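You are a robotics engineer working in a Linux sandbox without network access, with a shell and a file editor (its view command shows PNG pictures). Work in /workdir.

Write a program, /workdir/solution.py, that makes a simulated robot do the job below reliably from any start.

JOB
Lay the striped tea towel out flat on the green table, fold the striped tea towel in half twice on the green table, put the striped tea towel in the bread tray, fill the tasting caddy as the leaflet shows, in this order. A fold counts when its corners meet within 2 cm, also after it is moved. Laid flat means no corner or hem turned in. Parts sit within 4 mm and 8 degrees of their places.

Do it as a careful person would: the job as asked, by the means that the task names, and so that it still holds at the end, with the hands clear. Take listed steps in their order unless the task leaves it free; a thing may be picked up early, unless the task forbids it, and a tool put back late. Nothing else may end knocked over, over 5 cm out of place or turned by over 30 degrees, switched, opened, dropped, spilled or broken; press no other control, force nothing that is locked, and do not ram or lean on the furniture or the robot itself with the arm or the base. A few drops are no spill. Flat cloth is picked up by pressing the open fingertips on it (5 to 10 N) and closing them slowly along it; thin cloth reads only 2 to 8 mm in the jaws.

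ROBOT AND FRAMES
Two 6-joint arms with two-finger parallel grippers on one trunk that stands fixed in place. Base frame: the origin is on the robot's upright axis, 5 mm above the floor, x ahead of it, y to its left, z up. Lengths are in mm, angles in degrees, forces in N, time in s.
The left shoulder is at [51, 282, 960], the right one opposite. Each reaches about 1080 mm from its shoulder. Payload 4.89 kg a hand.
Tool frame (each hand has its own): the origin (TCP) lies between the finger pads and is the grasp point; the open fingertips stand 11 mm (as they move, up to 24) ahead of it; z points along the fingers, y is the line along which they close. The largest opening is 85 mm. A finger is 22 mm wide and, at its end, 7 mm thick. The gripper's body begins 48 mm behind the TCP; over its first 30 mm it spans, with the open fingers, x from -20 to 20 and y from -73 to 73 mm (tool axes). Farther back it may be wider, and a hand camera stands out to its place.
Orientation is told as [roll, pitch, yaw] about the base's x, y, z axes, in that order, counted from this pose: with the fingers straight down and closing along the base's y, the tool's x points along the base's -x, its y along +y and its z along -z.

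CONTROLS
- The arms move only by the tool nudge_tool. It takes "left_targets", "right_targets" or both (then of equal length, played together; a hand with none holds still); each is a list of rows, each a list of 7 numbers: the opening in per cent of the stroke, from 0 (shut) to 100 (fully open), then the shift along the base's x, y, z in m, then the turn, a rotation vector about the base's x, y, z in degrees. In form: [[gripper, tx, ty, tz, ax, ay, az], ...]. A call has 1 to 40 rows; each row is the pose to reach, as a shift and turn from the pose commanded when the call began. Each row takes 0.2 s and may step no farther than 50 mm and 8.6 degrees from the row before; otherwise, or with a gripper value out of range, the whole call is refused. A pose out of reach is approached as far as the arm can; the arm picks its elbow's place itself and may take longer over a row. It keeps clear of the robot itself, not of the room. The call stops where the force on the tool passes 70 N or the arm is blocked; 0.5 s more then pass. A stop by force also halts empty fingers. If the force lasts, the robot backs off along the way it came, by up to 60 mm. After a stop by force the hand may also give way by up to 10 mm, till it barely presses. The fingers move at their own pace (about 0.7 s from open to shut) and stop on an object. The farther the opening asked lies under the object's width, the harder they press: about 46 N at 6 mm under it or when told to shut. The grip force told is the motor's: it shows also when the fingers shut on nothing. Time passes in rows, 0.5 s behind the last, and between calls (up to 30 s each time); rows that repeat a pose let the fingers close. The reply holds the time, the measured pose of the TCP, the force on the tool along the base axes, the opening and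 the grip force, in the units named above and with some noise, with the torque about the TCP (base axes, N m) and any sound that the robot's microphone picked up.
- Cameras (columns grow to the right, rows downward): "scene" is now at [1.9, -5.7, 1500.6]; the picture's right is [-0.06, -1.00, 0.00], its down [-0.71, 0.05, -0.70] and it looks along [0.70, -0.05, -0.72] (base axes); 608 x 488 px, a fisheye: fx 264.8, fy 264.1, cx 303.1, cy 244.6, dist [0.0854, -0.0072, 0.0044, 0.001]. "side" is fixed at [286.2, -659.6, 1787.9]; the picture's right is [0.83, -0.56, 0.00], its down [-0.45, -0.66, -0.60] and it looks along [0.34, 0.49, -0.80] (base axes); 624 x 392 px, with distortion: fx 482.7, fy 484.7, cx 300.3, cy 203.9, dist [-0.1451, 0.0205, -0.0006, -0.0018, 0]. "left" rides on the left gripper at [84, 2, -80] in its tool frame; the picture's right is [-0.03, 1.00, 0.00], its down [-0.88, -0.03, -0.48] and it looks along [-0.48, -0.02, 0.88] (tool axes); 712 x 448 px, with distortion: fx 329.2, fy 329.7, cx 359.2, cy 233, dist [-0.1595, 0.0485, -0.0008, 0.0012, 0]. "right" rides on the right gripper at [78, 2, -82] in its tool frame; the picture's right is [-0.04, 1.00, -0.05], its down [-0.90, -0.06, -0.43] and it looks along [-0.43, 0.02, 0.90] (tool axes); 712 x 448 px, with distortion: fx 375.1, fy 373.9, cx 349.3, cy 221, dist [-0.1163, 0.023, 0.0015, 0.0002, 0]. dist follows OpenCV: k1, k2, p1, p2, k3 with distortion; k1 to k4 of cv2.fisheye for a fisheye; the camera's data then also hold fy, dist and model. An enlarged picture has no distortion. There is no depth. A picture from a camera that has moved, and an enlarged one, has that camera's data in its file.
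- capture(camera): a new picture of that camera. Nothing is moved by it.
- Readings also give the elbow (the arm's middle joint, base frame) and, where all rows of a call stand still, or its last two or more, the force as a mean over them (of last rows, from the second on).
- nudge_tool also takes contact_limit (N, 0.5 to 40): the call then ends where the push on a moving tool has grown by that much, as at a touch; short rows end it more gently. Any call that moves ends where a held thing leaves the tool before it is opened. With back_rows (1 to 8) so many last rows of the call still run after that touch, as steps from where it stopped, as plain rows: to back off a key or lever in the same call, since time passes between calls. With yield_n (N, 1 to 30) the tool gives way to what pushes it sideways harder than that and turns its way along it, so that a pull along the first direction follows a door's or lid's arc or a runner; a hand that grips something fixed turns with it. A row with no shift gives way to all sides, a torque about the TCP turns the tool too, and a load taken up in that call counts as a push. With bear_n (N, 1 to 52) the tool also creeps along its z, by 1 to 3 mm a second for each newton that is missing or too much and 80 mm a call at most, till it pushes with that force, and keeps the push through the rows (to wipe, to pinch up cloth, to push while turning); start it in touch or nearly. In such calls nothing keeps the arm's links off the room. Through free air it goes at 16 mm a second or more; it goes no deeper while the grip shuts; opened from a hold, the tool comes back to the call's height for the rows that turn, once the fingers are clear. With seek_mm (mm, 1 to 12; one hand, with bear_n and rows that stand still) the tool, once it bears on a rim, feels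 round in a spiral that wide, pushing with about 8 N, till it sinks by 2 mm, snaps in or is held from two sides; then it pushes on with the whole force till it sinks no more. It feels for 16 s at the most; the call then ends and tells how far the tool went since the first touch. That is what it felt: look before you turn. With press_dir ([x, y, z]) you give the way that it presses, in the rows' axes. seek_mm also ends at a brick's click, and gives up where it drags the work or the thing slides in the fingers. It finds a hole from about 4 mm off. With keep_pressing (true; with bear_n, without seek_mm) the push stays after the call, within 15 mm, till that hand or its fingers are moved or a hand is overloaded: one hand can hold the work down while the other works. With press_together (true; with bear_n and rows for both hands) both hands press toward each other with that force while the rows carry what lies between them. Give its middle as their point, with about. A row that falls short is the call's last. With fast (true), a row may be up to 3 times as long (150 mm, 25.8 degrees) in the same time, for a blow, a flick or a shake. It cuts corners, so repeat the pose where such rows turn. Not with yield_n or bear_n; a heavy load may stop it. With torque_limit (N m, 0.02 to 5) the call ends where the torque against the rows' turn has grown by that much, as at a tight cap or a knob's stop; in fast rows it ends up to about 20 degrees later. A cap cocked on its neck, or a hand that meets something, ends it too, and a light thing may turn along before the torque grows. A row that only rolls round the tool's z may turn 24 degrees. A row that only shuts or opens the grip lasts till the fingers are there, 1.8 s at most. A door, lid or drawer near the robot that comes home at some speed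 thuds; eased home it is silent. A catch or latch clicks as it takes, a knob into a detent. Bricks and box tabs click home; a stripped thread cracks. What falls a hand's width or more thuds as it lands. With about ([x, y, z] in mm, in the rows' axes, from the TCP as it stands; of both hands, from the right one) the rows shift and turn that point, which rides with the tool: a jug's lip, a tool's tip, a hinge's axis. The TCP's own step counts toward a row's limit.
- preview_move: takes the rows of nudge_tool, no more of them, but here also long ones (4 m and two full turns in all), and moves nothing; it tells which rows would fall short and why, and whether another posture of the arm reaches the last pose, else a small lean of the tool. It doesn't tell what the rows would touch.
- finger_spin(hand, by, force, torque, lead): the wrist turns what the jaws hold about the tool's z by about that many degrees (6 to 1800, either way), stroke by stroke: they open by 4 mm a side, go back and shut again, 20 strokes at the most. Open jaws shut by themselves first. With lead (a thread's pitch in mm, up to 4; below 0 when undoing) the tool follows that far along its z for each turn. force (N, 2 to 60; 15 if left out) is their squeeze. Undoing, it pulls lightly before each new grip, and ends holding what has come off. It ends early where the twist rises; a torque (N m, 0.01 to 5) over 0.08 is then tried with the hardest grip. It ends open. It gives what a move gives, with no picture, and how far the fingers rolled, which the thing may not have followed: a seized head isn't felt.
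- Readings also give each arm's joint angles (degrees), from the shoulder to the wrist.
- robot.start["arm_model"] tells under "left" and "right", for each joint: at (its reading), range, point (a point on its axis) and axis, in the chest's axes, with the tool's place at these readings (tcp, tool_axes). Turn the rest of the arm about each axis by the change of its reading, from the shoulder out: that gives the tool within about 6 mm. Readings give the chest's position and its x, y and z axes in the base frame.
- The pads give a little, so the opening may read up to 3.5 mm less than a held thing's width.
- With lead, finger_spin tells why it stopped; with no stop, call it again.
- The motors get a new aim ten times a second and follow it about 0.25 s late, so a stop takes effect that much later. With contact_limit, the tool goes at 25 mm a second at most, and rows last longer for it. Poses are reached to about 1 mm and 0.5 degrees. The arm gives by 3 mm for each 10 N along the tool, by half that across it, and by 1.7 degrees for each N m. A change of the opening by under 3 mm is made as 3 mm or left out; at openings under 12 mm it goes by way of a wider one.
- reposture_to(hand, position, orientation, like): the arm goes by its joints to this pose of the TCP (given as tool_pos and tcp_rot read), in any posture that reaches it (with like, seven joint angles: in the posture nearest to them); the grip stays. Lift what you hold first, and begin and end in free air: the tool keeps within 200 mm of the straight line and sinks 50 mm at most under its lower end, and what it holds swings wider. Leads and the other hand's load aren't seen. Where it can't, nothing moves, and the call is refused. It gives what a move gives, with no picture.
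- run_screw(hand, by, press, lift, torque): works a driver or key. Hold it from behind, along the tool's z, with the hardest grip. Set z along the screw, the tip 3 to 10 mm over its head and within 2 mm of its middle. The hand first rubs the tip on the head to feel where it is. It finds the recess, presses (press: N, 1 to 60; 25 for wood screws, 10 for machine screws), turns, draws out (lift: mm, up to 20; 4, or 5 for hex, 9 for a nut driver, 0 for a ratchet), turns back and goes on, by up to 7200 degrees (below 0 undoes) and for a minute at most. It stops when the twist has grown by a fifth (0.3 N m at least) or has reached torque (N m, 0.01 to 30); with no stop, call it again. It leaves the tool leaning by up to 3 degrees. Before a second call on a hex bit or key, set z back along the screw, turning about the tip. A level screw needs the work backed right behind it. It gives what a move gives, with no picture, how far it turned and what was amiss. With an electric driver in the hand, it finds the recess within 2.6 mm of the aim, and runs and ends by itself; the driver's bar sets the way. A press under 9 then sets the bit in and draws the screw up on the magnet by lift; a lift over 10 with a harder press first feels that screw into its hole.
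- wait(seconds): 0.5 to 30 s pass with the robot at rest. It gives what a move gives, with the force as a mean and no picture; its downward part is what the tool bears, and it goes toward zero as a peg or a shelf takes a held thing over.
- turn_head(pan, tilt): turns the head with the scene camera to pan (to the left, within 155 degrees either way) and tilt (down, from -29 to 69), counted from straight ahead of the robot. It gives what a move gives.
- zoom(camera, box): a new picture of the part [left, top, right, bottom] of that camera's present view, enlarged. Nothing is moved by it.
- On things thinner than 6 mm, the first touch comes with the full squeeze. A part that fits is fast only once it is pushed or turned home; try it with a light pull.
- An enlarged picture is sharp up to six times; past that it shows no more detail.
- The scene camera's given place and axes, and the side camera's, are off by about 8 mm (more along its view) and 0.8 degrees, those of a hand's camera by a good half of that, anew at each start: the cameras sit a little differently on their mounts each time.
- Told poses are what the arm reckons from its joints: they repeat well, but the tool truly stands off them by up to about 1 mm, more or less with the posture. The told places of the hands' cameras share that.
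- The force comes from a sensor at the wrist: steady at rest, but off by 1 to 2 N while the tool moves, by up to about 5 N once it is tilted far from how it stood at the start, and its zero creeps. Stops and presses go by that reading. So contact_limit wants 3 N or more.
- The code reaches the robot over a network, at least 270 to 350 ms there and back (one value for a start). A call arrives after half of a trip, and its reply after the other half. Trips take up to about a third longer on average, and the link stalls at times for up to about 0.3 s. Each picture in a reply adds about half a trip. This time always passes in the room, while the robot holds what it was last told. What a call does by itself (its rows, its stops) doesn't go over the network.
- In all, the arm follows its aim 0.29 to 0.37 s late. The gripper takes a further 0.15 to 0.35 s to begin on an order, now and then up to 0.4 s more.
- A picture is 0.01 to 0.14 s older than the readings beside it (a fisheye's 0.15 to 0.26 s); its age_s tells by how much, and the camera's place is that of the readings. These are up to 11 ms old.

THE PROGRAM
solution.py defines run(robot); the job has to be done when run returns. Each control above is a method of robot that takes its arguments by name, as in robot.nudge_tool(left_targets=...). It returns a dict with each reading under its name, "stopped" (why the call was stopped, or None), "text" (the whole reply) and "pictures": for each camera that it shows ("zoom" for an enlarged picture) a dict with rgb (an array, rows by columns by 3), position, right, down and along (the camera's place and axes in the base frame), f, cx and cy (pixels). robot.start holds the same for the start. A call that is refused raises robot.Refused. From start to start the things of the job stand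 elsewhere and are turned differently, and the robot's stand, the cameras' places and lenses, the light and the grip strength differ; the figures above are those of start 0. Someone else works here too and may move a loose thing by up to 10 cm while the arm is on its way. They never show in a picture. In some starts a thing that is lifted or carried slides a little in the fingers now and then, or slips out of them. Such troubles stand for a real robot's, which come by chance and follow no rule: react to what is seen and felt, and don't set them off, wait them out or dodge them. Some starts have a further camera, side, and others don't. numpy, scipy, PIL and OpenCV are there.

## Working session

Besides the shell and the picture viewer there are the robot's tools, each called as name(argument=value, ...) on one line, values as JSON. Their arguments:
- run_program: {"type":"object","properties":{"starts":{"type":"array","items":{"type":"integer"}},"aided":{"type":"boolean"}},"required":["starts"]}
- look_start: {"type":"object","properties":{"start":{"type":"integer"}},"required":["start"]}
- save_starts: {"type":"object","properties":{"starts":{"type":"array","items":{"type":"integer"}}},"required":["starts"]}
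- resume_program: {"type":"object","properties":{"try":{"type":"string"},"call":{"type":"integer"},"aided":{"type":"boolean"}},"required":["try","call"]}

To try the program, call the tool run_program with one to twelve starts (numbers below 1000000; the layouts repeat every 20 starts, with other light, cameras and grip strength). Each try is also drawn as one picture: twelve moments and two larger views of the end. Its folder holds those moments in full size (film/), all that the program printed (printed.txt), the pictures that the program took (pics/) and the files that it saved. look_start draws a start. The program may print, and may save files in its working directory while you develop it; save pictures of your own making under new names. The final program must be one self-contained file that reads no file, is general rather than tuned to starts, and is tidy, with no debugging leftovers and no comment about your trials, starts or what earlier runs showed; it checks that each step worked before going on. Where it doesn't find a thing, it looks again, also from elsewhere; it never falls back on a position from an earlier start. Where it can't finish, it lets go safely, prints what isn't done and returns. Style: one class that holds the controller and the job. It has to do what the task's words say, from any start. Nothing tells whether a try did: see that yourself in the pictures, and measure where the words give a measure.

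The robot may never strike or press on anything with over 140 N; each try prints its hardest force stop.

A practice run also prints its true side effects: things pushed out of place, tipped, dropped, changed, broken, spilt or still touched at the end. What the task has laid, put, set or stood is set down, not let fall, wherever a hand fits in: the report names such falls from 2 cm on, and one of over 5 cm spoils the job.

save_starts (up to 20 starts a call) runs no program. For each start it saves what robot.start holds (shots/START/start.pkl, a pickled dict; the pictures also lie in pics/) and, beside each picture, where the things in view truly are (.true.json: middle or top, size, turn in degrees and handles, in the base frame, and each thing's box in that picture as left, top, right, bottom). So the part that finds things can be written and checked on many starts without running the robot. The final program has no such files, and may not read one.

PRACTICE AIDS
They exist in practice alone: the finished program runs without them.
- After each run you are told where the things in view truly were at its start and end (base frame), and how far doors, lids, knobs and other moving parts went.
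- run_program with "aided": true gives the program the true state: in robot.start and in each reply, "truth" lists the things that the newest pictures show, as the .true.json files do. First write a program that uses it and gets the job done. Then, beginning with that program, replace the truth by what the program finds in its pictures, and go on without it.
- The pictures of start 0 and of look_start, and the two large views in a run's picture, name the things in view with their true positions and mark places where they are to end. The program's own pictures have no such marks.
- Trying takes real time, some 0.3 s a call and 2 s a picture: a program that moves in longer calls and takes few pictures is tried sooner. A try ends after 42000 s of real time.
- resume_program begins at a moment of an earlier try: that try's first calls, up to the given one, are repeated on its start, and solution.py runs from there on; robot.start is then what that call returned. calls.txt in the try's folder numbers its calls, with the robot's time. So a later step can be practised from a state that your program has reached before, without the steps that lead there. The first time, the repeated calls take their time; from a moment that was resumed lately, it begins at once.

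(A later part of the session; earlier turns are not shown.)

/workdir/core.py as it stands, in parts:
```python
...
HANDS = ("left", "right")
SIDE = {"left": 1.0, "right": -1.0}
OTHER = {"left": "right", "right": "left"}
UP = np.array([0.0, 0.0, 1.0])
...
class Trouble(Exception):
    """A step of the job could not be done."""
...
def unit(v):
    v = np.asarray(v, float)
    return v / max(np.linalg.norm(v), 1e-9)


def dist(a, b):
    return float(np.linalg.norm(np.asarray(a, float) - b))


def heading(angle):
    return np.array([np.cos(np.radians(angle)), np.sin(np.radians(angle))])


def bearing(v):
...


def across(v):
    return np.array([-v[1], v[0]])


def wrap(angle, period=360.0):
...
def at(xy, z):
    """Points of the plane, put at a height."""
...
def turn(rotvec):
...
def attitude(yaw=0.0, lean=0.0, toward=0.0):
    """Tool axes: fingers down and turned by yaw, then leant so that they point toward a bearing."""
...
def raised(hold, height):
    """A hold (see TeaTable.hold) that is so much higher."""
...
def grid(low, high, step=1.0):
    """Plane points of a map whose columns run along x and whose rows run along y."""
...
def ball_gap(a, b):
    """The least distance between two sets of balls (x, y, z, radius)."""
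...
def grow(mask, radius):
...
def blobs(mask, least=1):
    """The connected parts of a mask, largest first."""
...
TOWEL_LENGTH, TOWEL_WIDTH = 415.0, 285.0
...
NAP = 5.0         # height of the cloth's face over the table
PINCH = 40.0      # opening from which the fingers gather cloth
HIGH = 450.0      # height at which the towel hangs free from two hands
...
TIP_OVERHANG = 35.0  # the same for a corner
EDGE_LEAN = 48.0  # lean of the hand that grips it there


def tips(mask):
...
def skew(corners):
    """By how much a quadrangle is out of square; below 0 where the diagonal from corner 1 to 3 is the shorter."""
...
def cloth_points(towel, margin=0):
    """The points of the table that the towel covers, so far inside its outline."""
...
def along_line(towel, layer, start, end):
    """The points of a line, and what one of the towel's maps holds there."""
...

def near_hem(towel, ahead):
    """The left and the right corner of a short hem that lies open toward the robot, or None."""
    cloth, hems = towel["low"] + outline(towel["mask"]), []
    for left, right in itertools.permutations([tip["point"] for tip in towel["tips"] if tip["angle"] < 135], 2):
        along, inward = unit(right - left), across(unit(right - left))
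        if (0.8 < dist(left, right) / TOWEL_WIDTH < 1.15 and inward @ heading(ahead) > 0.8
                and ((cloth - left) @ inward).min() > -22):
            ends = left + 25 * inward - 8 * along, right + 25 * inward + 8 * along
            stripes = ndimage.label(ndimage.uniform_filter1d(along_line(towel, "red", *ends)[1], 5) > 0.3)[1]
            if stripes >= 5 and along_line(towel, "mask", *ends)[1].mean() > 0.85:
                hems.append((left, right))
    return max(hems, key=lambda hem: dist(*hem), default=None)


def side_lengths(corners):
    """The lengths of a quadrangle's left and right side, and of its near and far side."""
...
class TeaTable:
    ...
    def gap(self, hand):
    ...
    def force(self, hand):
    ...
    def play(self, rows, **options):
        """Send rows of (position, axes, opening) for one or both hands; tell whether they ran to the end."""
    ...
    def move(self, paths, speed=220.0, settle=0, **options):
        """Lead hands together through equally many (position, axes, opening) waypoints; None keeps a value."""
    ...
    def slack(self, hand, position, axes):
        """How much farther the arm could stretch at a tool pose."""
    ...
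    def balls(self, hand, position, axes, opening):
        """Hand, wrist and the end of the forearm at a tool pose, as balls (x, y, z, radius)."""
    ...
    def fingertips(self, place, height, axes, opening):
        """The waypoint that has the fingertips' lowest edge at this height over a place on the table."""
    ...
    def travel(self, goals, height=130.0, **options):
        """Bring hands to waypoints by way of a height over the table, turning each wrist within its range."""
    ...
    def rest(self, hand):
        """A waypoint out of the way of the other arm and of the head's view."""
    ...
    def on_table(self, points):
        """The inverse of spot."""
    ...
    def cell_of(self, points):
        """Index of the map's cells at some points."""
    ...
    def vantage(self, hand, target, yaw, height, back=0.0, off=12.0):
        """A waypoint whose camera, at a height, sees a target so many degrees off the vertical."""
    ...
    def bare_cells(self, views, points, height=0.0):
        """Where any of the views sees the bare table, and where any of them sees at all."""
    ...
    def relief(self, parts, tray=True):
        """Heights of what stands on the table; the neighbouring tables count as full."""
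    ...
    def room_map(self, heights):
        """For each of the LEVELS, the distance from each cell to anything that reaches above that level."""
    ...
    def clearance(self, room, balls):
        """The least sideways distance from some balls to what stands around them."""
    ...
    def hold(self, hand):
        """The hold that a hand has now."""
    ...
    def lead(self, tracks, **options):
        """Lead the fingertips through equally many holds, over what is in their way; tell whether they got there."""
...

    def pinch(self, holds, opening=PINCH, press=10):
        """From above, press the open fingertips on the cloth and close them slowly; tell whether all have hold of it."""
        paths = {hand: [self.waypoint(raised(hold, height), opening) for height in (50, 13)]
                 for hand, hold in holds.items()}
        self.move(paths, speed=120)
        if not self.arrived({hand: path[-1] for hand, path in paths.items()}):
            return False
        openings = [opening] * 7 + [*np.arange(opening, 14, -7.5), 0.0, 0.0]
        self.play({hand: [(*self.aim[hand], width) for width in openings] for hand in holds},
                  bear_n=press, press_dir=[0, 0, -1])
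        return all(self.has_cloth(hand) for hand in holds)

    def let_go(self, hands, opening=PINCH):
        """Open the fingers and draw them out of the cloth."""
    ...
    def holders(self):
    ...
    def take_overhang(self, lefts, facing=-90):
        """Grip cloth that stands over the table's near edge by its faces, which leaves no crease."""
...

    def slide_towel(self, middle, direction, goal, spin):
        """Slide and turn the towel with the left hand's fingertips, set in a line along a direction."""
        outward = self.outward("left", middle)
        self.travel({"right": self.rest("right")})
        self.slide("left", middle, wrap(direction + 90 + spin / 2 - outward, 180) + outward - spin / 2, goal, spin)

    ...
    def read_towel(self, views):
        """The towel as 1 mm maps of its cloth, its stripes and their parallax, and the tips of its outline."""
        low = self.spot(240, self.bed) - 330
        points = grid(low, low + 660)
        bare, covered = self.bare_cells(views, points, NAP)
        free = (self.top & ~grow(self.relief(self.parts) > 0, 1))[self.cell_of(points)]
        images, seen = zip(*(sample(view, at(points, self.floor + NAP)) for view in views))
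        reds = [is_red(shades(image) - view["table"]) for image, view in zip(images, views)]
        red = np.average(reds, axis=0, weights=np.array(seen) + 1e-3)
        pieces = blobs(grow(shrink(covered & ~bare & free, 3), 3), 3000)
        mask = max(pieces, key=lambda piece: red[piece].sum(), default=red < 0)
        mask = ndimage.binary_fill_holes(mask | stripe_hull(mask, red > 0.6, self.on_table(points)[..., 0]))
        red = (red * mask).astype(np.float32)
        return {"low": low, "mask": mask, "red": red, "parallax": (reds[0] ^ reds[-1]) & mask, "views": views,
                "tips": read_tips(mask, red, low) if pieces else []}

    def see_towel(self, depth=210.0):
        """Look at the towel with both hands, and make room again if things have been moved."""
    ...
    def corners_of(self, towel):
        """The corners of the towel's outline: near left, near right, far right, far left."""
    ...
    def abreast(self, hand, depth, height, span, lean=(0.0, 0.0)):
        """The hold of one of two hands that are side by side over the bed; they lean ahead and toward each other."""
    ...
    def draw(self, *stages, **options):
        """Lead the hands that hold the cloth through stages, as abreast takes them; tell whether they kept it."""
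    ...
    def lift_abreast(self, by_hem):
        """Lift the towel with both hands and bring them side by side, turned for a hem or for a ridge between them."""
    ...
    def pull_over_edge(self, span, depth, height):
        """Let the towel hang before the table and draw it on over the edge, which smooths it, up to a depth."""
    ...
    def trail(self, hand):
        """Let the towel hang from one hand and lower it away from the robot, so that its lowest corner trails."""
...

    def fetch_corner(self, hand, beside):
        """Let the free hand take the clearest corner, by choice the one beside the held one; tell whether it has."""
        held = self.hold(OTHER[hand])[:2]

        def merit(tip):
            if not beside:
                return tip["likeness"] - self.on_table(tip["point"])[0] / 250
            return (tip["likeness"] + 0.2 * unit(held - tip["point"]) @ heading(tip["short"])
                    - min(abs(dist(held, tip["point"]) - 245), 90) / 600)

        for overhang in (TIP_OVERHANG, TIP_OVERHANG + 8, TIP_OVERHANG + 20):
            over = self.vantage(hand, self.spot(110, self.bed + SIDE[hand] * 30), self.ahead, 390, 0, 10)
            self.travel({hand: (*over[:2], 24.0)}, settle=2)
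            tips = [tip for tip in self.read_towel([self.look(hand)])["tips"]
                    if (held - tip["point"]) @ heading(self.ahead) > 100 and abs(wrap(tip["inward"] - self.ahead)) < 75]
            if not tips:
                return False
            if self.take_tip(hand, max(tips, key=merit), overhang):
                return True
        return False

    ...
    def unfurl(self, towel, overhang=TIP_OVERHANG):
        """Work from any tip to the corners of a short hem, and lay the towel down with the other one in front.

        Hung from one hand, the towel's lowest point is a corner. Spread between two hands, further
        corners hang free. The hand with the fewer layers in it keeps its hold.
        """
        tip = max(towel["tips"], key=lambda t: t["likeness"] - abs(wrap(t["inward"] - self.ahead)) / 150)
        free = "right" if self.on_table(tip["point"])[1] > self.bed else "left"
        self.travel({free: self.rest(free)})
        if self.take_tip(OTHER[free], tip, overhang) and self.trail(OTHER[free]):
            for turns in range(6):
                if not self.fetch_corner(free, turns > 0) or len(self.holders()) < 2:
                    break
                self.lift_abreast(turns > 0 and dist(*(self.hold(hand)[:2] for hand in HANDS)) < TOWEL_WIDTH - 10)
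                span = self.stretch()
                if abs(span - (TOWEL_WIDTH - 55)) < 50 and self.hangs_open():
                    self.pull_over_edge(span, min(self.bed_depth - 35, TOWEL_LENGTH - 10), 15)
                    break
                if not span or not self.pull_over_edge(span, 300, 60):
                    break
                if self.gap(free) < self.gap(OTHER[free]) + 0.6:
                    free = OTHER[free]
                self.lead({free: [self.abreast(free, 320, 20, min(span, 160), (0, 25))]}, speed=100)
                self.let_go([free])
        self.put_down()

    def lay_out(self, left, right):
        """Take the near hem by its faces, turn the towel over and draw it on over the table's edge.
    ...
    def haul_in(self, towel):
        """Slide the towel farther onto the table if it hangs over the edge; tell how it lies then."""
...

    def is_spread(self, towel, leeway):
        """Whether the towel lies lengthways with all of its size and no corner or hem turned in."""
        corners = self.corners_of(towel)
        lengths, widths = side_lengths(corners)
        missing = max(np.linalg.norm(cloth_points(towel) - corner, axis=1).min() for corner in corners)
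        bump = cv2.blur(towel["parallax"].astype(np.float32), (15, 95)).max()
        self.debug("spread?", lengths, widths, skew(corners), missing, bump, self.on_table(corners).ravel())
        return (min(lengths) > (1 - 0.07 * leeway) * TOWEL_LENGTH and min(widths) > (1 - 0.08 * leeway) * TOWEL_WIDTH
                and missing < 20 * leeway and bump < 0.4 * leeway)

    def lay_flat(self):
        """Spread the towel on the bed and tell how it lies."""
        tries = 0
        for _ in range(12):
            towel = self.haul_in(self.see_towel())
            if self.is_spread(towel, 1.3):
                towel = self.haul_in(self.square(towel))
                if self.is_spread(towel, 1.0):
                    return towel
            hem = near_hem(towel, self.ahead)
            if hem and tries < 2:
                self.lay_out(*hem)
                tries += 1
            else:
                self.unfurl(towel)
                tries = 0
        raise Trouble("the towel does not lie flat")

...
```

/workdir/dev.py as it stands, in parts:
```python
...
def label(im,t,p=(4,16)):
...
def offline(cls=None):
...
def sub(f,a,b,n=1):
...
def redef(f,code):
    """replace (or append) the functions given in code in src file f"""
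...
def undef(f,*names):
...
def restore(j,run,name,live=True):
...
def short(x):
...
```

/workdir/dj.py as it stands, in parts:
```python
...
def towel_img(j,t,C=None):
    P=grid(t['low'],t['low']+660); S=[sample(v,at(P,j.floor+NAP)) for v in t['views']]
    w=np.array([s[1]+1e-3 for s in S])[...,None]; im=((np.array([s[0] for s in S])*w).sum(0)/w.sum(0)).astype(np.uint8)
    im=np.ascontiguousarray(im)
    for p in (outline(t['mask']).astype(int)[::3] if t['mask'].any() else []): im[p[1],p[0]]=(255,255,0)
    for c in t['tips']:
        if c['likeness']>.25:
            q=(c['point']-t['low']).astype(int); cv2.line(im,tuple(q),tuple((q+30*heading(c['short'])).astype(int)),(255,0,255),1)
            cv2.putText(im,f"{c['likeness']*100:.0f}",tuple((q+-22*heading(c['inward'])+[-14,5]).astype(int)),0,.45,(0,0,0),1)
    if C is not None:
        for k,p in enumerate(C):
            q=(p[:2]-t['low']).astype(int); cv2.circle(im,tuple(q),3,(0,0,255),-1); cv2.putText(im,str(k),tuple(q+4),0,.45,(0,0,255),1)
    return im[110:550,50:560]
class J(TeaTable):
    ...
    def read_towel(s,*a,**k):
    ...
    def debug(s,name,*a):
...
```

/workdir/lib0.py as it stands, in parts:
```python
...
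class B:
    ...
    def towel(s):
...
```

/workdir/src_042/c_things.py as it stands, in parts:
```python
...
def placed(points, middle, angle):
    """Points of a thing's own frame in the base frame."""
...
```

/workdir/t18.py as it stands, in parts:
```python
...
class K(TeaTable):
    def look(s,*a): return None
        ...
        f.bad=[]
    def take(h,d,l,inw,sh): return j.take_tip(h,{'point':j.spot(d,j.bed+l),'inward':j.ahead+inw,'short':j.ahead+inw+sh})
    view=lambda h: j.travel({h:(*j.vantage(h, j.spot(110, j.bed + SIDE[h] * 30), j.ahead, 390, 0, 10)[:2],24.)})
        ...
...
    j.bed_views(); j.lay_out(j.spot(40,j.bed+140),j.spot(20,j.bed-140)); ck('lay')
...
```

```bash
cd /workdir && cat > e.py <<'E'
from dev import *
undef('d_','near_hem')
redef('r_','''
    def near_hem(self, towel):
        """The left and the right corner of a short hem that lies open toward the robot, or None."""
        depth = self.on_table(grid(towel["low"], towel["low"] + 659.5))[..., 0]
        end = towel["mask"] & (depth < depth[towel["mask"]].min(initial=999) + 150)
        if end.sum() < 20000:
            return None
        left, right = self.corners_of({**towel, "mask": blobs(end)[0]})[:2]
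        along, inward = unit(right - left), across(unit(right - left))
        outside, inside = (along_line(towel, "mask", left + way * inward, right + way * inward)[1].mean() for way in (-14, 14))
        red = along_line(towel, "red", left + 30 * inward - 8 * along, right + 30 * inward + 8 * along)[1]
        stripes = ndimage.label(ndimage.uniform_filter1d(red, 5) > 0.3)[1]
        self.debug("hem?", dist(left, right), inward @ heading(self.ahead), outside, inside, stripes)
        is_open = (0.8 < dist(left, right) / TOWEL_WIDTH < 1.15 and inward @ heading(self.ahead) > 0.8
                   and outside < 0.15 and inside > 0.75 and stripes >= 5)
        return (left, right) if is_open else None
''')
sub('r_','grid(low, low + 660)','grid(low, low + 659.5)')
E
python3 e.py; sed -i "s/t\['low'\]+660/t['low']+659.5/" dj.py; cat > t20.py <<'E'
from dj import *
for f in sorted(glob.glob('runs/04[12368]*/see*.pkl')):
    run,name=f.split('/')[1],f.split('/')[2][:-4]
    j=restore(offline(),run,name,False); out=[]; j.debug=lambda *a:out.append(short(a[1:]))
    t,C=pickle.load(open(f,'rb'))
    T=j.read_towel(t['views']); h=j.near_hem(T)
    err=None
    if h is not None: err=[int(np.linalg.norm(C[:,:2]-p,axis=1).min()) for p in h]
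    D=j.on_table(C); near=np.argsort(D[:,0])[:2]; true=set(near) in({0,1},{2,3}) and dist(*C[near])>225
    if h is not None or true: print(run,name,len(t['views']),'true' if true else '    ',out,err)
E
python3 t20.py
```

```text
042_start40 see13 1 true [[293.84, 0.98, 0.0, 0.99, 6]] [16, 10]
042_start40 see14 1 true [[293.82, 0.98, 0.0, 0.99, 6]] [15, 10]
042_start40 see18 1 true [[254.56, 0.95, 0.0, 0.84, 6]] [29, 36]
042_start40 see22 2 true [[269.4, 1.0, 0.0, 1.0, 6]] [5, 6]
042_start41 see07 1 true [[81.86, 0.92, 0.0, 1.0, 1]] None
042_start41 see09 2 true [[292.8, 1.0, 0.0, 1.0, 6]] [6, 3]
042_start41 see12 2 true [[283.86, 1.0, 0.0, 1.0, 6]] [3, 6]
042_start41 see13 2 true [[284.43, 1.0, 0.0, 0.99, 6]] [4, 2]
042_start41 see16 2 true [[285.76, 1.0, 0.0, 1.0, 6]] [6, 1]
042_start41 see17 2 true [[285.26, 1.0, 0.0, 1.0, 6]] [4, 1]
042_start43 see09 2 true [[288.63, 1.0, 0.0, 0.98, 6]] [12, 9]
042_start43 see12 2 true [[280.58, 1.0, 0.0, 0.96, 6]] [50, 8]
042_start43 see13 2 true [[279.55, 1.0, 0.0, 0.92, 6]] [55, 8]
042_start44 see11 2 true [[266.93, 0.96, 0.0, 0.93, 6]] [13, 18]
042_start44 see12 2 true [[267.84, 0.95, 0.0, 0.88, 6]] [16, 17]
042_start44 see13 2 true [[267.92, 0.95, 0.0, 0.88, 6]] [16, 17]
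042_start44 see14 2 true [[267.98, 0.95, 0.0, 0.88, 6]] [15, 17]
042_start47 see10 1      [[243.26, 0.96, 0.12, 0.85, 7]] [18, 29]
042_start47 see12 2 true [[272.98, 0.99, 0.0, 0.86, 6]] [13, 18]
042_start47 see15 2 true [[283.23, 1.0, 0.0, 1.0, 6]] [14, 23]
042_start47 see16 2 true [[283.48, 1.0, 0.0, 1.0, 6]] [13, 23]
042_start47 see17 2 true [[283.79, 1.0, 0.0, 1.0, 6]] [13, 23]
042_start47 see18 2 true [[283.65, 1.0, 0.0, 1.0, 6]] [13, 23]
043_start43 see01 2 true [[279.2, 1.0, 0.0, 0.92, 6]] [55, 8]
043_start43 see02 2 true [[282.16, 1.0, 0.0, 0.99, 6]] [7, 8]
043_start43 see08 2 true [[286.04, 1.0, 0.0, 1.0, 6]] [38, 17]
043_start43 see09 2 true [[279.25, 0.99, 0.0, 0.93, 6]] [43, 15]
046_start43 see01 2 true [[279.9, 0.99, 0.0, 0.93, 6]] [42, 15]
046_start43 see02 2 true [[288.25, 1.0, 0.0, 0.98, 6]] [21, 7]
048_start43 see01 2 true [[286.85, 1.0, 0.0, 0.99, 6]] [21, 7]
048_start43 see04 2 true [[291.75, 1.0, 0.0, 0.99, 6]] [16, 19]
048_start43 see05 2 true [[289.17, 0.99, 0.0, 1.0, 6]] [8, 5]
048_start43 see06 2 true [[294.84, 0.99, 0.0, 1.0, 6]] [7, 5]
048_start43 see08 2      [[294.65, 1.0, 0.0, 1.0, 6]] [4, 2]
```

```bash
cd /workdir && python3 - <<'E'
from dev import *
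sub('r_','outside < 0.15 and inside > 0.75 and stripes >= 5','outside < 0.08 and inside > 0.75 and stripes in (5, 6)')
E
cat > t20.py <<'E'
from dj import *
for f in sorted(glob.glob('runs/04[2345678]*/see*.pkl')):
    run,name=f.split('/')[1],f.split('/')[2][:-4]
    if name=='see01': continue
    j=restore(offline(),run,name,False)
    t,C=pickle.load(open(f,'rb'))
    if len(t['views'])<2: continue
    T=j.read_towel(t['views'])
    if T['mask'].sum()<95000: continue
    Q=j.corners_of(T); out=[]
    for k,c in enumerate(Q):
        hem,side=unit(Q[k^1]-c),unit(Q[3-k]-c)
        G=grid((-30,5),(30,45)); P=c+G[...,:1]*hem+G[...,1:]*side
        ext=[]
        for v in t['views']:
            bare,cov=j.bare_cells([v],P,NAP)
            m=cov&~bare&(j.top&~grow(j.relief(j.parts)>0,1))[j.cell_of(P)]
            ext.append(np.cumprod(m[:,::-1],axis=1).sum(1)-30)
        lift=(ext[1]-ext[0])*(1 if k in(0,3) else -1)
        miss=np.linalg.norm(cloth_points(T)-c,axis=1).min()
        i=np.linalg.norm(C[:,:2]-c,axis=1).argmin()
        out.append(f"{i}: in{dist(C[i,:2],c):3.0f} z{C[i,2]-j.floor:3.0f} m{miss:3.0f} p{np.percentile(lift,90):3.0f}")
    print(run[:3],run[-2:],name,' | '.join(out))
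E
python3 t20.py
```

```text
042 40 see22 3: in  6 z  1 m  1 p  9 | 2: in  6 z 14 m  2 p 10 | 1: in 13 z 21 m 14 p 20 | 0: in 13 z  2 m 11 p 13
042 41 see09 2: in 11 z  5 m 12 p-23 | 3: in  4 z  1 m  3 p  4 | 0: in 29 z 17 m  1 p  7 | 1: in 53 z 18 m 43 p  8
042 41 see12 2: in  4 z  2 m  2 p  1 | 3: in  8 z  1 m  2 p  4 | 0: in  5 z  1 m  0 p 10 | 1: in 38 z  4 m 34 p 15
042 41 see13 2: in  4 z  1 m  7 p  1 | 3: in  7 z  1 m  0 p  4 | 0: in  7 z  1 m  0 p 10 | 1: in 37 z  4 m 34 p 16
042 41 see16 2: in  6 z  4 m  5 p  1 | 3: in  4 z  1 m  1 p  4 | 0: in  7 z  1 m  1 p  8 | 1: in 36 z  4 m 32 p 17
042 41 see17 2: in  4 z  3 m  6 p  1 | 3: in  8 z  1 m  0 p  5 | 0: in  7 z  1 m  1 p  8 | 1: in 36 z  4 m 32 p 19
042 43 see09 2: in 23 z  3 m 23 p  3 | 3: in 10 z  1 m  6 p-21 | 0: in 25 z 21 m  0 p 10 | 1: in 40 z  0 m 32 p 26
042 43 see12 2: in 53 z  1 m 22 p 17 | 3: in  9 z  0 m  6 p  7 | 0: in 11 z  0 m  1 p 11 | 1: in 58 z  0 m 24 p  5
042 43 see13 2: in 59 z  1 m 29 p 10 | 3: in 11 z  0 m  1 p  7 | 0: in 15 z  0 m  3 p 10 | 1: in 59 z  0 m 26 p  9
042 44 see11 1: in 15 z  2 m 22 p  4 | 0: in 11 z  0 m  7 p-30 | 3: in 28 z  2 m  0 p 13 | 2: in 17 z 32 m  4 p-15
042 44 see12 1: in 15 z  2 m 23 p  4 | 0: in 11 z  0 m  6 p-30 | 3: in 25 z  2 m  0 p 12 | 2: in 20 z 32 m  7 p-18
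042 44 see13 1: in 15 z  2 m 23 p  3 | 0: in 11 z  0 m  6 p-30 | 3: in 28 z  2 m  1 p 13 | 2: in 18 z 32 m  5 p-16
042 44 see14 1: in 14 z  2 m 21 p  4 | 0: in 11 z  0 m  7 p-30 | 3: in 27 z  2 m  1 p 12 | 2: in 20 z 32 m  7 p-18
042 47 see12 3: in 19 z  4 m 17 p  0 | 2: in  9 z 22 m 26 p 11 | 1: in 22 z 19 m 20 p 13 | 0: in 31 z 32 m  0 p 11
043 43 see02 2: in 16 z  0 m 15 p  7 | 3: in  9 z  0 m  0 p  8 | 0: in 14 z  0 m  2 p-24 | 1: in 60 z  0 m 25 p  9
043 43 see09 1: in 48 z 23 m 22 p 14 | 0: in 17 z  8 m  9 p 14 | 3: in  3 z  5 m  3 p  9 | 2: in 38 z 30 m 21 p 15
044 43 see02 1: in 51 z 24 m 28 p 17 | 0: in 13 z  4 m 11 p 15 | 3: in  6 z  5 m  7 p 10 | 2: in 21 z 24 m 15 p 12
044 43 see03 1: in 50 z 24 m 26 p 17 | 0: in  9 z  5 m 11 p 22 | 3: in  7 z  5 m  8 p  8 | 2: in 21 z 27 m 10 p  8
045 43 see02 1: in 17 z 30 m  8 p 18 | 0: in  8 z  5 m  9 p 11 | 3: in 15 z  5 m 12 p  7 | 2: in  9 z 19 m  3 p 13
046 43 see02 1: in 22 z 32 m 11 p 20 | 0: in  8 z  6 m  4 p 12 | 3: in  3 z  5 m  3 p  9 | 2: in 10 z 14 m  5 p 10
047 43 see02 1: in 26 z 31 m 16 p 18 | 0: in 12 z  8 m  7 p 14 | 3: in  3 z  5 m  3 p  9 | 2: in 39 z 30 m 21 p 13
047 43 see03 1: in 18 z 30 m 10 p 23 | 0: in  8 z  5 m  7 p 11 | 3: in  4 z  5 m  4 p  9 | 2: in 38 z 30 m 22 p 15
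048 43 see04 2: in 16 z-59 m  7 p  7 | 3: in 20 z-100 m  5 p  5 | 0: in  2 z  0 m  1 p-29 | 1: in  8 z  0 m  6 p-26
048 43 see05 2: in 10 z  3 m  9 p  7 | 3: in  5 z -1 m  2 p 24 | 0: in  2 z  0 m  0 p  1 | 1: in 10 z  0 m  9 p 12
048 43 see06 2: in  8 z  3 m  7 p  6 | 3: in  6 z -3 m  4 p  5 | 0: in  1 z  0 m  0 p  4 | 1: in 10 z  0 m  8 p 12
```

```bash
cd /workdir && cat > e.py <<'E'
from dev import *
undef('q_','rub','slide','slide_towel')
redef('q_','''
    def poise(self, places, openings):
        """Bring both hands' fingertips just over places on the cloth; tell whether they got there."""
        holds = {hand: np.array([*places[hand], 13, self.hold(hand)[3], 0, 0]) for hand in HANDS}
        self.move({hand: [(None, None, openings.get(hand, 0.0))] for hand in HANDS})
        return self.lead({hand: [raised(hold, 50), hold] for hand, hold in holds.items()}, speed=180)

    def lift_off(self):
        self.move({hand: [(self.aim[hand][0] + 40 * UP, None, None), (self.aim[hand][0] + 60 * UP, None, 14.0)]
                   for hand in HANDS}, speed=120)

    def rub(self, strokes):
        """Press both hands' shut fingers on the cloth and draw it along strokes of equally many points."""
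        if self.poise({hand: stroke[0] for hand, stroke in strokes.items()}, {}):
            legs = np.linalg.norm(np.diff(list(strokes.values()), axis=1), axis=-1).max(axis=0)
            rows = {hand: [stroke[0]] * 5 for hand, stroke in strokes.items()}
            for (k, leg), hand in itertools.product(enumerate(legs), strokes):
                rows[hand] += list(np.linspace(*strokes[hand][k:k + 2], 3 + int(leg / max(6, legs.sum() / 28))))
            self.play({hand: [(self.aim[hand][0] + at(point - points[0], 0), self.aim[hand][1], 0.0) for point in points]
                       for hand, points in rows.items()}, **PRESS)
        self.lift_off()

    def sweep(self, corner, hem, side):
        """Hold the towel down with one hand, and with the other stroke open a corner that is turned up."""
        hand, holder = HANDS if hem @ heading(self.ahead + 90) < 0 else HANDS[::-1]
        inward = unit(hem + side)
        if self.poise({hand: corner + 75 * inward, holder: corner + 190 * hem + 70 * side}, {holder: 24.0}):
            self.move({holder: [(None, None, None)]}, settle=7, keep_pressing=True, **PRESS)
            self.lead({hand: [np.r_[corner + way * inward, 5, self.hold(hand)[3:]] for way in (75, -10)]}, speed=40)
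        self.lift_off()

    def slide(self, hand, middle, yaw, goal, spin, opening=85.0):
        """Press a hand's open fingertips on the towel, and slide and turn it; a hand that holds it goes along."""
        if not self.travel({hand: self.fingertips(middle, 16, attitude(yaw), opening)}):
            return False
        for _ in range(3):
            self.move({hand: [(None, None, None)]}, settle=6, **PRESS)
            if self.force(hand)[2] > 6.5:
                break
        shift = at(goal - middle, 0.0)
        paths = {other: [(self.aim[other][0] + shift, None, None)] for other in self.holders()}
        position, axes = self.aim[hand]
        self.move({**paths, hand: [(position + shift - len(paths) * UP, turn(spin * UP) @ axes, None)]},
                  speed=50, **({} if paths else PRESS))
        self.move({hand: [(self.aim[hand][0] + 60 * UP, None, None)]}, speed=120)
        return True

    def slide_towel(self, middle, direction, goal, spin):
        """Slide and turn the towel with the left hand's fingertips, set in a line along a direction."""
        outward = self.outward("left", middle)
        self.travel({"right": self.rest("right")})
        self.slide("left", middle, wrap(direction + 90 + spin / 2 - outward, 180) + outward - spin / 2, goal, spin)
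''')
sub('q_','def pinch(self, holds, opening=PINCH, press=10)','def pinch(self, holds, opening)')
sub('q_','''for hand in holds},
                  bear_n=press, press_dir=[0, 0, -1])''','''for hand in holds}, **PRESS)''')
sub('d_','''EDGE_LEAN = 48.0  # lean of the hand that grips it there
''','''EDGE_LEAN = 48.0  # lean of the hand that grips it there
PRESS = {"bear_n": 10, "press_dir": [0, 0, -1]}
''')
undef('r_','hangs_open','take_tip','fetch_corner','put_down','unfurl','square','is_spread','lay_flat','debug')
redef('r_','''
    def tip_slide(self, hand, tip, overhang):
        """The slide that brings a tip over the table's edge, and where along that; None if the hand has no room."""
        spot = tip["point"] + (overhang + 19) * heading(tip["inward"])
        spin = np.clip(wrap(self.ahead - tip["inward"]), -50, 50)
        yaw = self.ahead - SIDE[hand] * 90 - spin
        left = np.clip(self.on_table(spot)[1], self.bed - 110, self.bed + 110)
        goal = self.spot(-overhang, left) + (overhang + 19) * heading(tip["inward"] + spin)
        other = self.balls(OTHER[hand], *self.aim[OTHER[hand]], 0.0)
        poses = [self.fingertips(spot, height, attitude(yaw + turned), 24.0) for height in (2, 130) for turned in (0, spin)]
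        if (self.slack(hand, *poses[0][:2]) < 8
                or self.clearance(self.room_map(self.relief(self.parts)), self.balls(hand, *poses[0])) < 2
                or self.holders() and min(ball_gap(self.balls(hand, *pose), other) for pose in poses) < 12):
            return None
        return (spot, yaw, goal, spin, 24.0), left

    def take_tip(self, choices, overhang):
        """Grip, at the table's edge, the first tip of some (hand, tip) that its hand can get at; tell that hand."""
        for hand, tip in choices:
            plan = self.tip_slide(hand, tip, overhang)
            if plan:
                if not self.holders():
                    self.travel({OTHER[hand]: self.rest(OTHER[hand])})
                self.twist[hand] = SIDE[hand] * 90 - np.copysign(90, wrap(tip["short"] - tip["inward"]))
                return hand if self.slide(hand, *plan[0]) and self.take_overhang({hand: plan[1]}, 90) else None
        return None

    def fetch_corner(self, hand, beside):
        """Let the free hand take the clearest corner, by choice the one beside the held one; tell whether it has.

        It takes none where a whole hem lies open.
        """
        held = self.hold(OTHER[hand])[:2]

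        def merit(tip):
            if not beside:
                return tip["likeness"] - self.on_table(tip["point"])[0] / 250
            return (tip["likeness"] + 0.2 * unit(held - tip["point"]) @ heading(tip["short"])
                    - min(abs(dist(held, tip["point"]) - 245), 90) / 600)

        for overhang in (TIP_OVERHANG, TIP_OVERHANG + 8, TIP_OVERHANG + 20):
            over = self.vantage(hand, self.spot(110, self.bed + SIDE[hand] * 30), self.ahead, 390, 0, 10)
            self.travel({hand: (*over[:2], 24.0)}, settle=2)
            towel = self.read_towel([self.look(hand)])
            tips = [tip for tip in sorted(towel["tips"], key=merit, reverse=True)
                    if (held - tip["point"]) @ heading(self.ahead) > 100 and abs(wrap(tip["inward"] - self.ahead)) < 75]
            if not tips or not self.holders() or self.near_hem(towel):
                return False
            if self.take_tip([(hand, tip) for tip in tips], overhang):
                return True
        return False

    def put_down(self):
        """Lower whatever cloth is held onto the bed and let it go."""
        hands = self.holders()
        if any(self.hold(hand)[2] > 30 or self.on_table(self.hold(hand))[0] < 0 for hand in hands):
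            if len(hands) == 1:
                self.travel({OTHER[hands[0]]: self.rest(OTHER[hands[0]])})
            span = min(dist(*(self.hold(hand)[:2] for hand in HANDS)), 200) * (len(hands) - 1)
            self.draw((80, HIGH, span), (300, 20, span), speed=150)
        if hands:
            self.let_go(hands)

    def unfurl(self, towel, overhang):
        """Work from any tip to the corners of a short hem, and lay the towel down with the other one in front.

        Hung from one hand, the towel's lowest point is a corner. Spread between two hands, further
        corners hang free. The hand with the fewer layers in it keeps its hold.
        """
        tips = sorted(towel["tips"], key=lambda tip: abs(wrap(tip["inward"] - self.ahead)) / 150 - tip["likeness"])
        first = self.take_tip([(HANDS[int(self.on_table(tip["point"])[1] < self.bed)], tip) for tip in tips], overhang)
        if first and self.trail(first):
            free = OTHER[first]
            for turns in range(6):
                if not self.fetch_corner(free, turns > 0) or len(self.holders()) < 2:
                    break
                self.lift_abreast(turns > 0 and dist(*(self.hold(hand)[:2] for hand in HANDS)) < TOWEL_WIDTH - 10)
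                span = self.stretch()
                depth, height = (300, 60) if span > TOWEL_WIDTH else (min(self.bed_depth - 35, TOWEL_LENGTH - 10), 15)
                if not span or not self.pull_over_edge(span, depth, height):
                    break
                if self.gap(free) < self.gap(OTHER[free]) + 0.6:
                    free = OTHER[free]
                if span > TOWEL_WIDTH:
                    self.lead({free: [self.abreast(free, 320, 20, 160, (0, 25))]}, speed=100)
                self.let_go([free])
        self.put_down()

    def square(self, towel):
        """Centre the spread towel on the bed and tug it along its shorter diagonal until it is smooth and square."""
        for attempt in range(4):
            corners = self.corners_of(towel)
            off, middle, length = skew(corners), corners.mean(axis=0), side_lengths(corners)[0].mean()
            if attempt and abs(off) < 0.8:
                break
            goal = self.spot(min(length / 2 + 20, self.bed_depth / 2 + 5), self.bed)
            spin = wrap(self.ahead - bearing(corners[2:].mean(axis=0) - middle) + off / 2)
            ends = corners[[3, 1] if off < 0 else [0, 2]] - middle
            stretch = min((5 if attempt else 12) + 4 * abs(off), 32)
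            self.rub({hand: [middle + end - 70 * unit(end),
                             *(placed(end + (way - 70) * unit(end), goal, spin) for way in (0, stretch / 2))]
                      for hand, end in zip(HANDS, ends)})
            towel = self.see_towel()
        return towel

    def is_spread(self, towel, leeway):
        """Whether the towel lies lengthways, smooth and with all of its size."""
        lengths, widths = side_lengths(self.corners_of(towel))
        bump = cv2.blur(towel["parallax"].astype(np.float32), (15, 95)).max()
        self.debug("spread?", lengths, widths, skew(self.corners_of(towel)), bump, leeway)
        return (min(lengths) > (1 - 0.07 * leeway) * TOWEL_LENGTH and min(widths) > (1 - 0.08 * leeway) * TOWEL_WIDTH
                and bump < 0.45 * leeway)

    def corner_fault(self, towel, corner, hem, side):
        """How far a corner is turned in or curled up, as 1 where that begins to matter."""
        strip = grid((-30, 5), (30, 45)) @ [hem, side] + corner
        free = (self.top & ~grow(self.relief(self.parts) > 0, 1))[self.cell_of(strip)]
        reach = np.array([np.cumprod((free & ~self.bare_cells([view], strip, NAP)[0])[:, ::-1], axis=1).sum(axis=1)
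                          for view in towel["views"]])
        parallax = np.percentile(np.ptp(reach, axis=0) * (reach.min(axis=0) > 5), 85)
        missing = np.linalg.norm(cloth_points(towel) - corner, axis=1).min()
        self.debug("corner", missing, parallax)
        return max(missing / 12, parallax / 16)

    def open_corners(self, towel, corners):
        """Stroke those of some (corner, hem, side) outward that do not lie flat; tell how the towel lies then."""
        faulty = [corner for corner in corners if self.corner_fault(towel, *corner) > 1]
        for corner in faulty:
            self.sweep(*corner)
        return self.see_towel() if faulty else towel

    def lay_flat(self):
        """Spread the towel on the bed and tell how it lies. Curled corners lie flattest with the curl downward."""
        turns = vain = 0
        for attempt in range(16):
            towel = self.haul_in(self.see_towel())
            if self.is_spread(towel, 1.4):
                towel = self.square(towel)
                towel = self.open_corners(towel, with_hems(self.corners_of(towel)))
                leeway, vain = 1 + 0.1 * max(turns - 2, 0), 0
                faults = [self.corner_fault(towel, *corner) for corner in with_hems(self.corners_of(towel))]
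                if self.is_spread(towel, leeway) and max(faults) < leeway:
                    return towel
                turns += 1
            elif self.near_hem(towel):
                left, right = self.near_hem(towel)
                corners = np.array([left, right, right + across(right - left), left + across(right - left)])
                towel = self.open_corners(towel, with_hems(corners)[:2])
            hem = self.near_hem(towel)
            if hem and vain < 2:
                self.lay_out(*hem)
                vain += 1
            else:
                self.unfurl(towel, TIP_OVERHANG + 8 * (attempt % 3))
                vain = 0
        raise Trouble("the towel does not lie flat")

    def debug(self, *a):
        pass
''')
redef('d_','''
def with_hems(corners):
    """A quadrangle's corners, each with the directions of its short and its long hem."""
    return [(corner, unit(corners[k ^ 1] - corner), unit(corners[3 - k] - corner)) for k, corner in enumerate(corners)]
''')
E
python3 e.py; cat src/c_things.py; cat fake.py t18.py
```

```text
# ---------------------------------------------------------------- things on the table

JARS = ("red", "orange", "purple")
PART_RADIUS, POT_BORE = 17.4, 14.3
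PART_HEIGHT = {"pot": 47.9, "red": 42.4, "orange": 42.4, "purple": 42.4}
TRAY_HEIGHT, TRAY_FLOOR = 30.0, 5.0
SOCKET_PITCH, SOCKET_RADIUS, SOCKET_HEIGHT, SOCKET_FLOOR = 55.6, 24.5, 21.9, 11.0
LABELS = np.array([(column * SOCKET_PITCH, -58.5) for column in (-1, 0, 1)])
SOCKETS = SOCKET_PITCH * np.array([(column, row) for row in (0.5, -0.5) for column in (-1, 0, 1)])


def disc(radius):
    return cv2.getStructuringElement(cv2.MORPH_ELLIPSE, (2 * int(radius) + 1,) * 2)


def grow(mask, radius):
    return cv2.dilate(mask.astype(np.uint8), disc(radius)) > 0


def shrink(mask, radius):
    return cv2.erode(mask.astype(np.uint8), disc(radius)) > 0


def blobs(mask, least=1):
    """The connected parts of a mask, largest first."""
    labels, _ = ndimage.label(mask)
    sizes = np.bincount(labels.ravel())[1:]
    return [labels == k + 1 for k in np.argsort(-sizes) if sizes[k] >= least]


def outline(mask):
    contours, _ = cv2.findContours(mask.astype(np.uint8), cv2.RETR_EXTERNAL, cv2.CHAIN_APPROX_NONE)
    return max(contours, key=len)[:, 0].astype(np.float32)


def ring(count):
    return heading(np.arange(count) * 360.0 / count).T


def placed(points, middle, angle):
    """Points of a thing's own frame in the base frame."""
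    return np.asarray(points, float) @ np.array([heading(angle), heading(angle + 90)]) + middle


def shades(rgb):
    """Log lightness (of green), redness and blueness."""
    log = np.log(np.asarray(rgb, np.float32) + 8)
    return np.stack([log[..., 1], log[..., 0] - log[..., 1], log[..., 2] - log[..., 1]], axis=-1)


def table_shade(rgb):
    """The shade of the table among some pixels: the least red one that is common."""
    shade = shades(rgb).reshape(-1, 3)
    shade = shade[abs(shade[:, 1] - np.percentile(shade[:, 1], 15)) <= 0.07]
    return np.median(shade, axis=0)


def is_table(tint):
    """Which pixels show the table top, lit or in shadow; a tint is a shade less the table's."""
    return (tint[..., 1] < 0.1) & (tint[..., 2] < 0.15) & (tint[..., 0] > -1.5)


def colour_name(tint):
    """The kind of part whose top has this tint; the caddy's wood is darker in red than the lids."""
    angle, strength = hue(tint)
    glow = tint[0] + tint[1]
    if strength < 0.2:
        return "pot" if tint[1] > 0.08 else None
    if 36 < angle < 110:
        return "purple"
    if -30 < angle < 36 and (strength > 1.1 or strength > 0.5 and glow > 0.05):
        return "red"
    return "orange" if -100 < angle <= -30 and glow > 0.27 else None


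def find_parts(view, floor, low, high, scale=1.0):
    """Jars and pots by their round tops, as (kind, place, clarity)."""
    height = floor + 45 * scale
    image, seen = sample(view, at(grid(low, high), height))
    log = cv2.GaussianBlur(np.log(image.astype(np.float32) + 20), (0, 0), 0.7)
    slope_y, slope_x = np.gradient(log, axis=(0, 1))
    radii = PART_RADIUS * scale * np.array([0.84, 0.92, 1.0, 1.08])
    votes = np.zeros((len(radii), *seen.shape), np.float32)
    for x, y in ring(24)[:12].astype(np.float32):
        radial, sideways = (abs(slope_x * a + slope_y * b).max(axis=-1) for a, b in ((x, y), (-y, x)))
        edge = cv2.dilate(np.clip((radial - 2 * sideways) / 0.03, 0, 1), disc(1))
        for vote, radius in zip(votes, radii):
            for sign in (1, -1):
                vote += np.roll(edge, (round(sign * radius * y), round(sign * radius * x)), (0, 1)) / 24
    votes = cv2.GaussianBlur(votes.max(axis=0), (0, 0), 0.8) * shrink(seen, 20)
    tint = shades(image) - view["table"]
    parts = []
    for row, column in np.argwhere((votes > 0.7) & (votes == cv2.dilate(votes, np.ones((25, 25))))):
        spots = np.array([column, row]) + np.arange(1, 20 * scale)[:, None, None] * ring(24)
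        patch = cv2.remap(tint, spots.astype(np.float32), None, cv2.INTER_LINEAR)
        middle = np.median(patch[:14], axis=(0, 1))
        kind = colour_name(middle)
        even = np.mean(abs(patch[:14, :, 1:] - middle[1:]).max(axis=-1) < (0.15 if kind == "pot" else 0.45))
        hollow = np.mean(patch[13:, :, 0].max(axis=0) > patch[10:14, :, 0].min(axis=0) + 0.12)
        if kind and even > 0.85 and (kind != "pot" or hollow > 0.7 and patch[13:, :, 0].max(axis=0).min() > -0.3):
            place = on_plane(view, project(view, at(low + np.array([column, row]), height)),
                             floor + PART_HEIGHT[kind] * scale)[0]
            parts.append((kind, place, float(votes[row, column])))
    return parts


def fit_circles(view, circles, start, steps):
    """Fit parameters so that circles follow edges; circles(p) gives middles, radius, height and the edge's sign."""
    image = cv2.GaussianBlur(np.log(view["rgb"].astype(np.float32) + 20), (0, 0), 1.0)
    spokes = ring(48)

    def weakness(p, width):
        middles, radius, height, sign = circles(p)
        (inner, seen), (outer, also) = (sample(view, at(middles[:, None] + (radius + d) * spokes, height), image)
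                                        for d in (-width, width))
        step = sign * (inner - outer).mean(axis=-1) if sign else abs(inner - outer).max(axis=-1)
        return -np.mean(np.arcsinh(step / 0.15) * seen * also)

    best = np.array(start, float)
    for width in (2.5, 1.2, 0.6):
        simplex = np.vstack([best, best + np.diag(steps) * width])
        best = optimize.minimize(weakness, best, (width,), "Nelder-Mead",
                                 options={"initial_simplex": simplex, "xatol": 0.02, "fatol": 1e-3}).x
    return best, -weakness(best, 1.2)


def hue(tint):
    """Hue angle (red near 0, blue above, yellow below) and strength of colour."""
    red, blue = tint[..., 1] - 0.22, tint[..., 2] - 0.05
    return np.degrees(np.arctan2(blue, red)), np.hypot(red, blue)


def is_wood(tint):
    """Warm colours of any kind: wood is told from stripes and lids by its breadth."""
    angle, strength = hue(tint)
    return (strength > 0.17) & (tint[..., 1] > 0.25) & (angle < 75) & (angle > -100)


def is_red(tint):
    angle, strength = hue(tint)
    return (strength > 0.4) & (abs(angle) < 33)


def find_caddies(view, floor, low, high):
    """Middle, direction of the rows and scale of whatever looks like the caddy's sockets, the clearest first."""
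    image, seen = sample(view, at(grid(low, high, 2), floor + 12))
    tint = shades(image) - view["table"]
    wood = ndimage.binary_fill_holes(shrink(grow(is_wood(tint) & seen, 1), 1))
    fits = []
    for piece in blobs(grow(shrink(wood, 15), 15), 2500):
        middle, sides, angle = cv2.minAreaRect(outline(piece) * 2)
        if max(sides) < 225:
            fits.append(fit_caddy(view, floor, [*(low + middle), angle + 90 * (sides[1] > sides[0]), max(sides) / 174]))
    return [fit for fit, clarity in sorted(fits, key=lambda f: -f[1]) if clarity > 0.45]


def centre_part(view, part, floor, scale):
    """The exact place of a part, from the rim of its top."""
    radius, sign = (POT_BORE, -1) if part["kind"] == "pot" else (PART_RADIUS, 0)
    height = floor + part["foot"] + PART_HEIGHT[part["kind"]] * scale
    return fit_circles(view, lambda p: (p[None], radius * scale, height, sign), part["place"], [1.0, 1.0])[0]


def find_tray(view, floor, low, high):
    """Middle, direction of the long side, length and width of the tray, or None."""
    image, seen = sample(view, at(grid(low, high, 2), floor + TRAY_HEIGHT))
    for piece in blobs(grow(shrink(is_wood(shades(image) - view["table"]) & seen, 12), 12), 8000):
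        middle, sides, angle = cv2.minAreaRect(outline(piece) * 2)
        whole = seen[grow(piece, 2) & ~piece].mean() > 0.85 and 4 * piece.sum() > 0.7 * np.prod(sides)
        if whole and 150 < min(sides) < 260 and 215 < max(sides) < 330:
            return low + middle, wrap(angle + 90 * (sides[1] > sides[0]), 180), max(sides), min(sides)
    return None


def fit_caddy(view, floor, start):
    """Fit the rims of the caddy's sockets to a view, beginning with a guess; tell the fit and its clarity."""
    return fit_circles(view, lambda p: (placed(SOCKETS * p[3], p[:2], p[2]), SOCKET_RADIUS * p[3],
                                        floor + SOCKET_HEIGHT * p[3], 1), start, [1.5, 1.5, 1, 0.01])


def read_labels(view, floor, caddy):
    """The caddy, turned so that its second row is the labelled one, and the kind of part for each socket."""
    def label_shades(fit):
        spots = LABELS[:, None] + grid((-12, -1.5), (13, 2), 1.5).reshape(-1, 2)
        image, _ = sample(view, at(placed(spots * fit[3], fit[:2], fit[2]), floor + SOCKET_FLOOR * fit[3]))
        return np.median(shades(image), axis=1)

    caddy = max((caddy, caddy + [0, 0, 180, 0]), key=lambda fit: label_shades(fit).std(axis=0).prod())
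    light, red, blue = label_shades(caddy).T
    order = max(itertools.permutations(JARS), key=lambda o: light[o.index("orange")] + (blue - red)[o.index("purple")])
    return caddy, ["pot"] * 3 + list(order)
"""kinematic stand-in for the robot: checks rows, reach, arm gap"""
from dj import *
class Fake:
    class Refused(Exception): pass
    truth=None; n=0
    def __init__(s,quiet=False): s.start=pickle.load(open('/workdir/shots/0/start.pkl','rb')); s.quiet=quiet; s.t=0; s.bad=[]
    def log(s,*a): pass
    def nudge_tool(s,**kw):
        j=s.j; out={'stopped':None,'text':''}; P={h:(*j.aim[h],j.opening[h]) for h in HANDS}; worst=[1e3,1e3,0,0]
        hs=[h for h in HANDS if h+'_targets' in kw]
        for k in range(len(kw[hs[0]+'_targets'])):
            for h in hs:
                r=np.array(kw[h+'_targets'][k]); new=(j.aim[h][0]+r[1:4]*1000,turn(r[4:])@j.aim[h][1],r[0]*.85)
                assert dist(new[0],P[h][0])<=50 and np.linalg.norm(turn_between(P[h][1],new[1]))<=8.6
                P[h]=new; worst[0]=min(worst[0],j.slack(h,*new[:2])); worst[2]=max(worst[2],abs(j.wrist_yaw(h,*new[:2])-j.straight(h,*new[:2]))); worst[3]=max(worst[3],np.degrees(np.arccos(min(1,-new[1][2,2]))))
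            worst[1]=min(worst[1],ball_gap(*(j.balls(h,*P[h]) for h in HANDS))); s.t+=.2
            if kw.get('contact_limit') and len(hs)==2 and dist(*(P[h][0]+24*P[h][1][:,2] for h in HANDS))>s.D: out['stopped']='taut'; break
        for h in hs:
            out[h+'_tool_pos']=P[h][0]; out[h+'_tcp_rot']=Rotation.from_matrix(P[h][1]@FINGERS_DOWN).as_euler('xyz',degrees=True); out[h+'_wrist_force']=[0,0,kw.get('bear_n',0)]; out[h+'_finger_gap']=max(P[h][2],3)
        if worst[0]<2 or worst[1]<5 or worst[2]>170: s.bad.append((s.n,np.round(worst).tolist()))
        if not s.quiet: print(s.n,k+1,np.round(worst),[P[h][0].round().tolist() for h in hs])
        s.n+=1
        return out
def fake(run,name,quiet=False,cls=TeaTable):
    f=Fake(quiet); j=cls(f); f.j=j; f.D=300; return restore(j,run,name,False)
from fake import *
np.set_printoptions(precision=0,suppress=True,linewidth=200)
class K(TeaTable):
    def look(s,*a): return None
    def things_moved(s,v): return False
for run in sorted(os.listdir('runs')):
    if not run.startswith('039'): continue
    j=fake(run,'see03',True,K); f=j.robot; j.plan_bed(); out=[]
    def ck(n,r=None):
        if f.bad or r is False: out.append((n,r,f.bad[:3]))
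        f.bad=[]
    def take(h,d,l,inw,sh): return j.take_tip(h,{'point':j.spot(d,j.bed+l),'inward':j.ahead+inw,'short':j.ahead+inw+sh})
    view=lambda h: j.travel({h:(*j.vantage(h, j.spot(110, j.bed + SIDE[h] * 30), j.ahead, 390, 0, 10)[:2],24.)})
    t0=time.time()
    for A,sh,d in (('left',45,200),('right',45,30),('left',-45,30)):
        B=OTHER[A]; f.t=0; j.bed_views(); j.travel({B:j.rest(B)}); ck('take',take(A,60,0,40,45)); ck('trail',j.trail(A)); view(B); ck('view')
        ck('fetch',take(B,d,SIDE[A]*(d*.48-45),-30,sh)); j.lift_abreast(False); ck('lift'); f.D=450; s=j.stretch(); ck('pull',j.pull_over_edge(s,300,60)); j.lead({A:[j.abreast(A,320,20,160,(0,25))]})
        j.let_go([A]); view(A); ck('view2'); ck('fetch2',take(A,80,SIDE[B]*87,SIDE[A]*20,SIDE[B]*45)); j.lift_abreast(True); ck('lift2'); f.D=245; s=j.stretch()
        ck('pull2',j.pull_over_edge(s,min(j.bed_depth-35,405),15)); out.append([j.hold(h)[3:] for h in HANDS]); j.put_down(); ck('down')
    j.bed_views(); j.lay_out(j.spot(40,j.bed+140),j.spot(20,j.bed-140)); ck('lay')
    print(run,round(j.bed),round(time.time()-t0),round(f.t),out)
```

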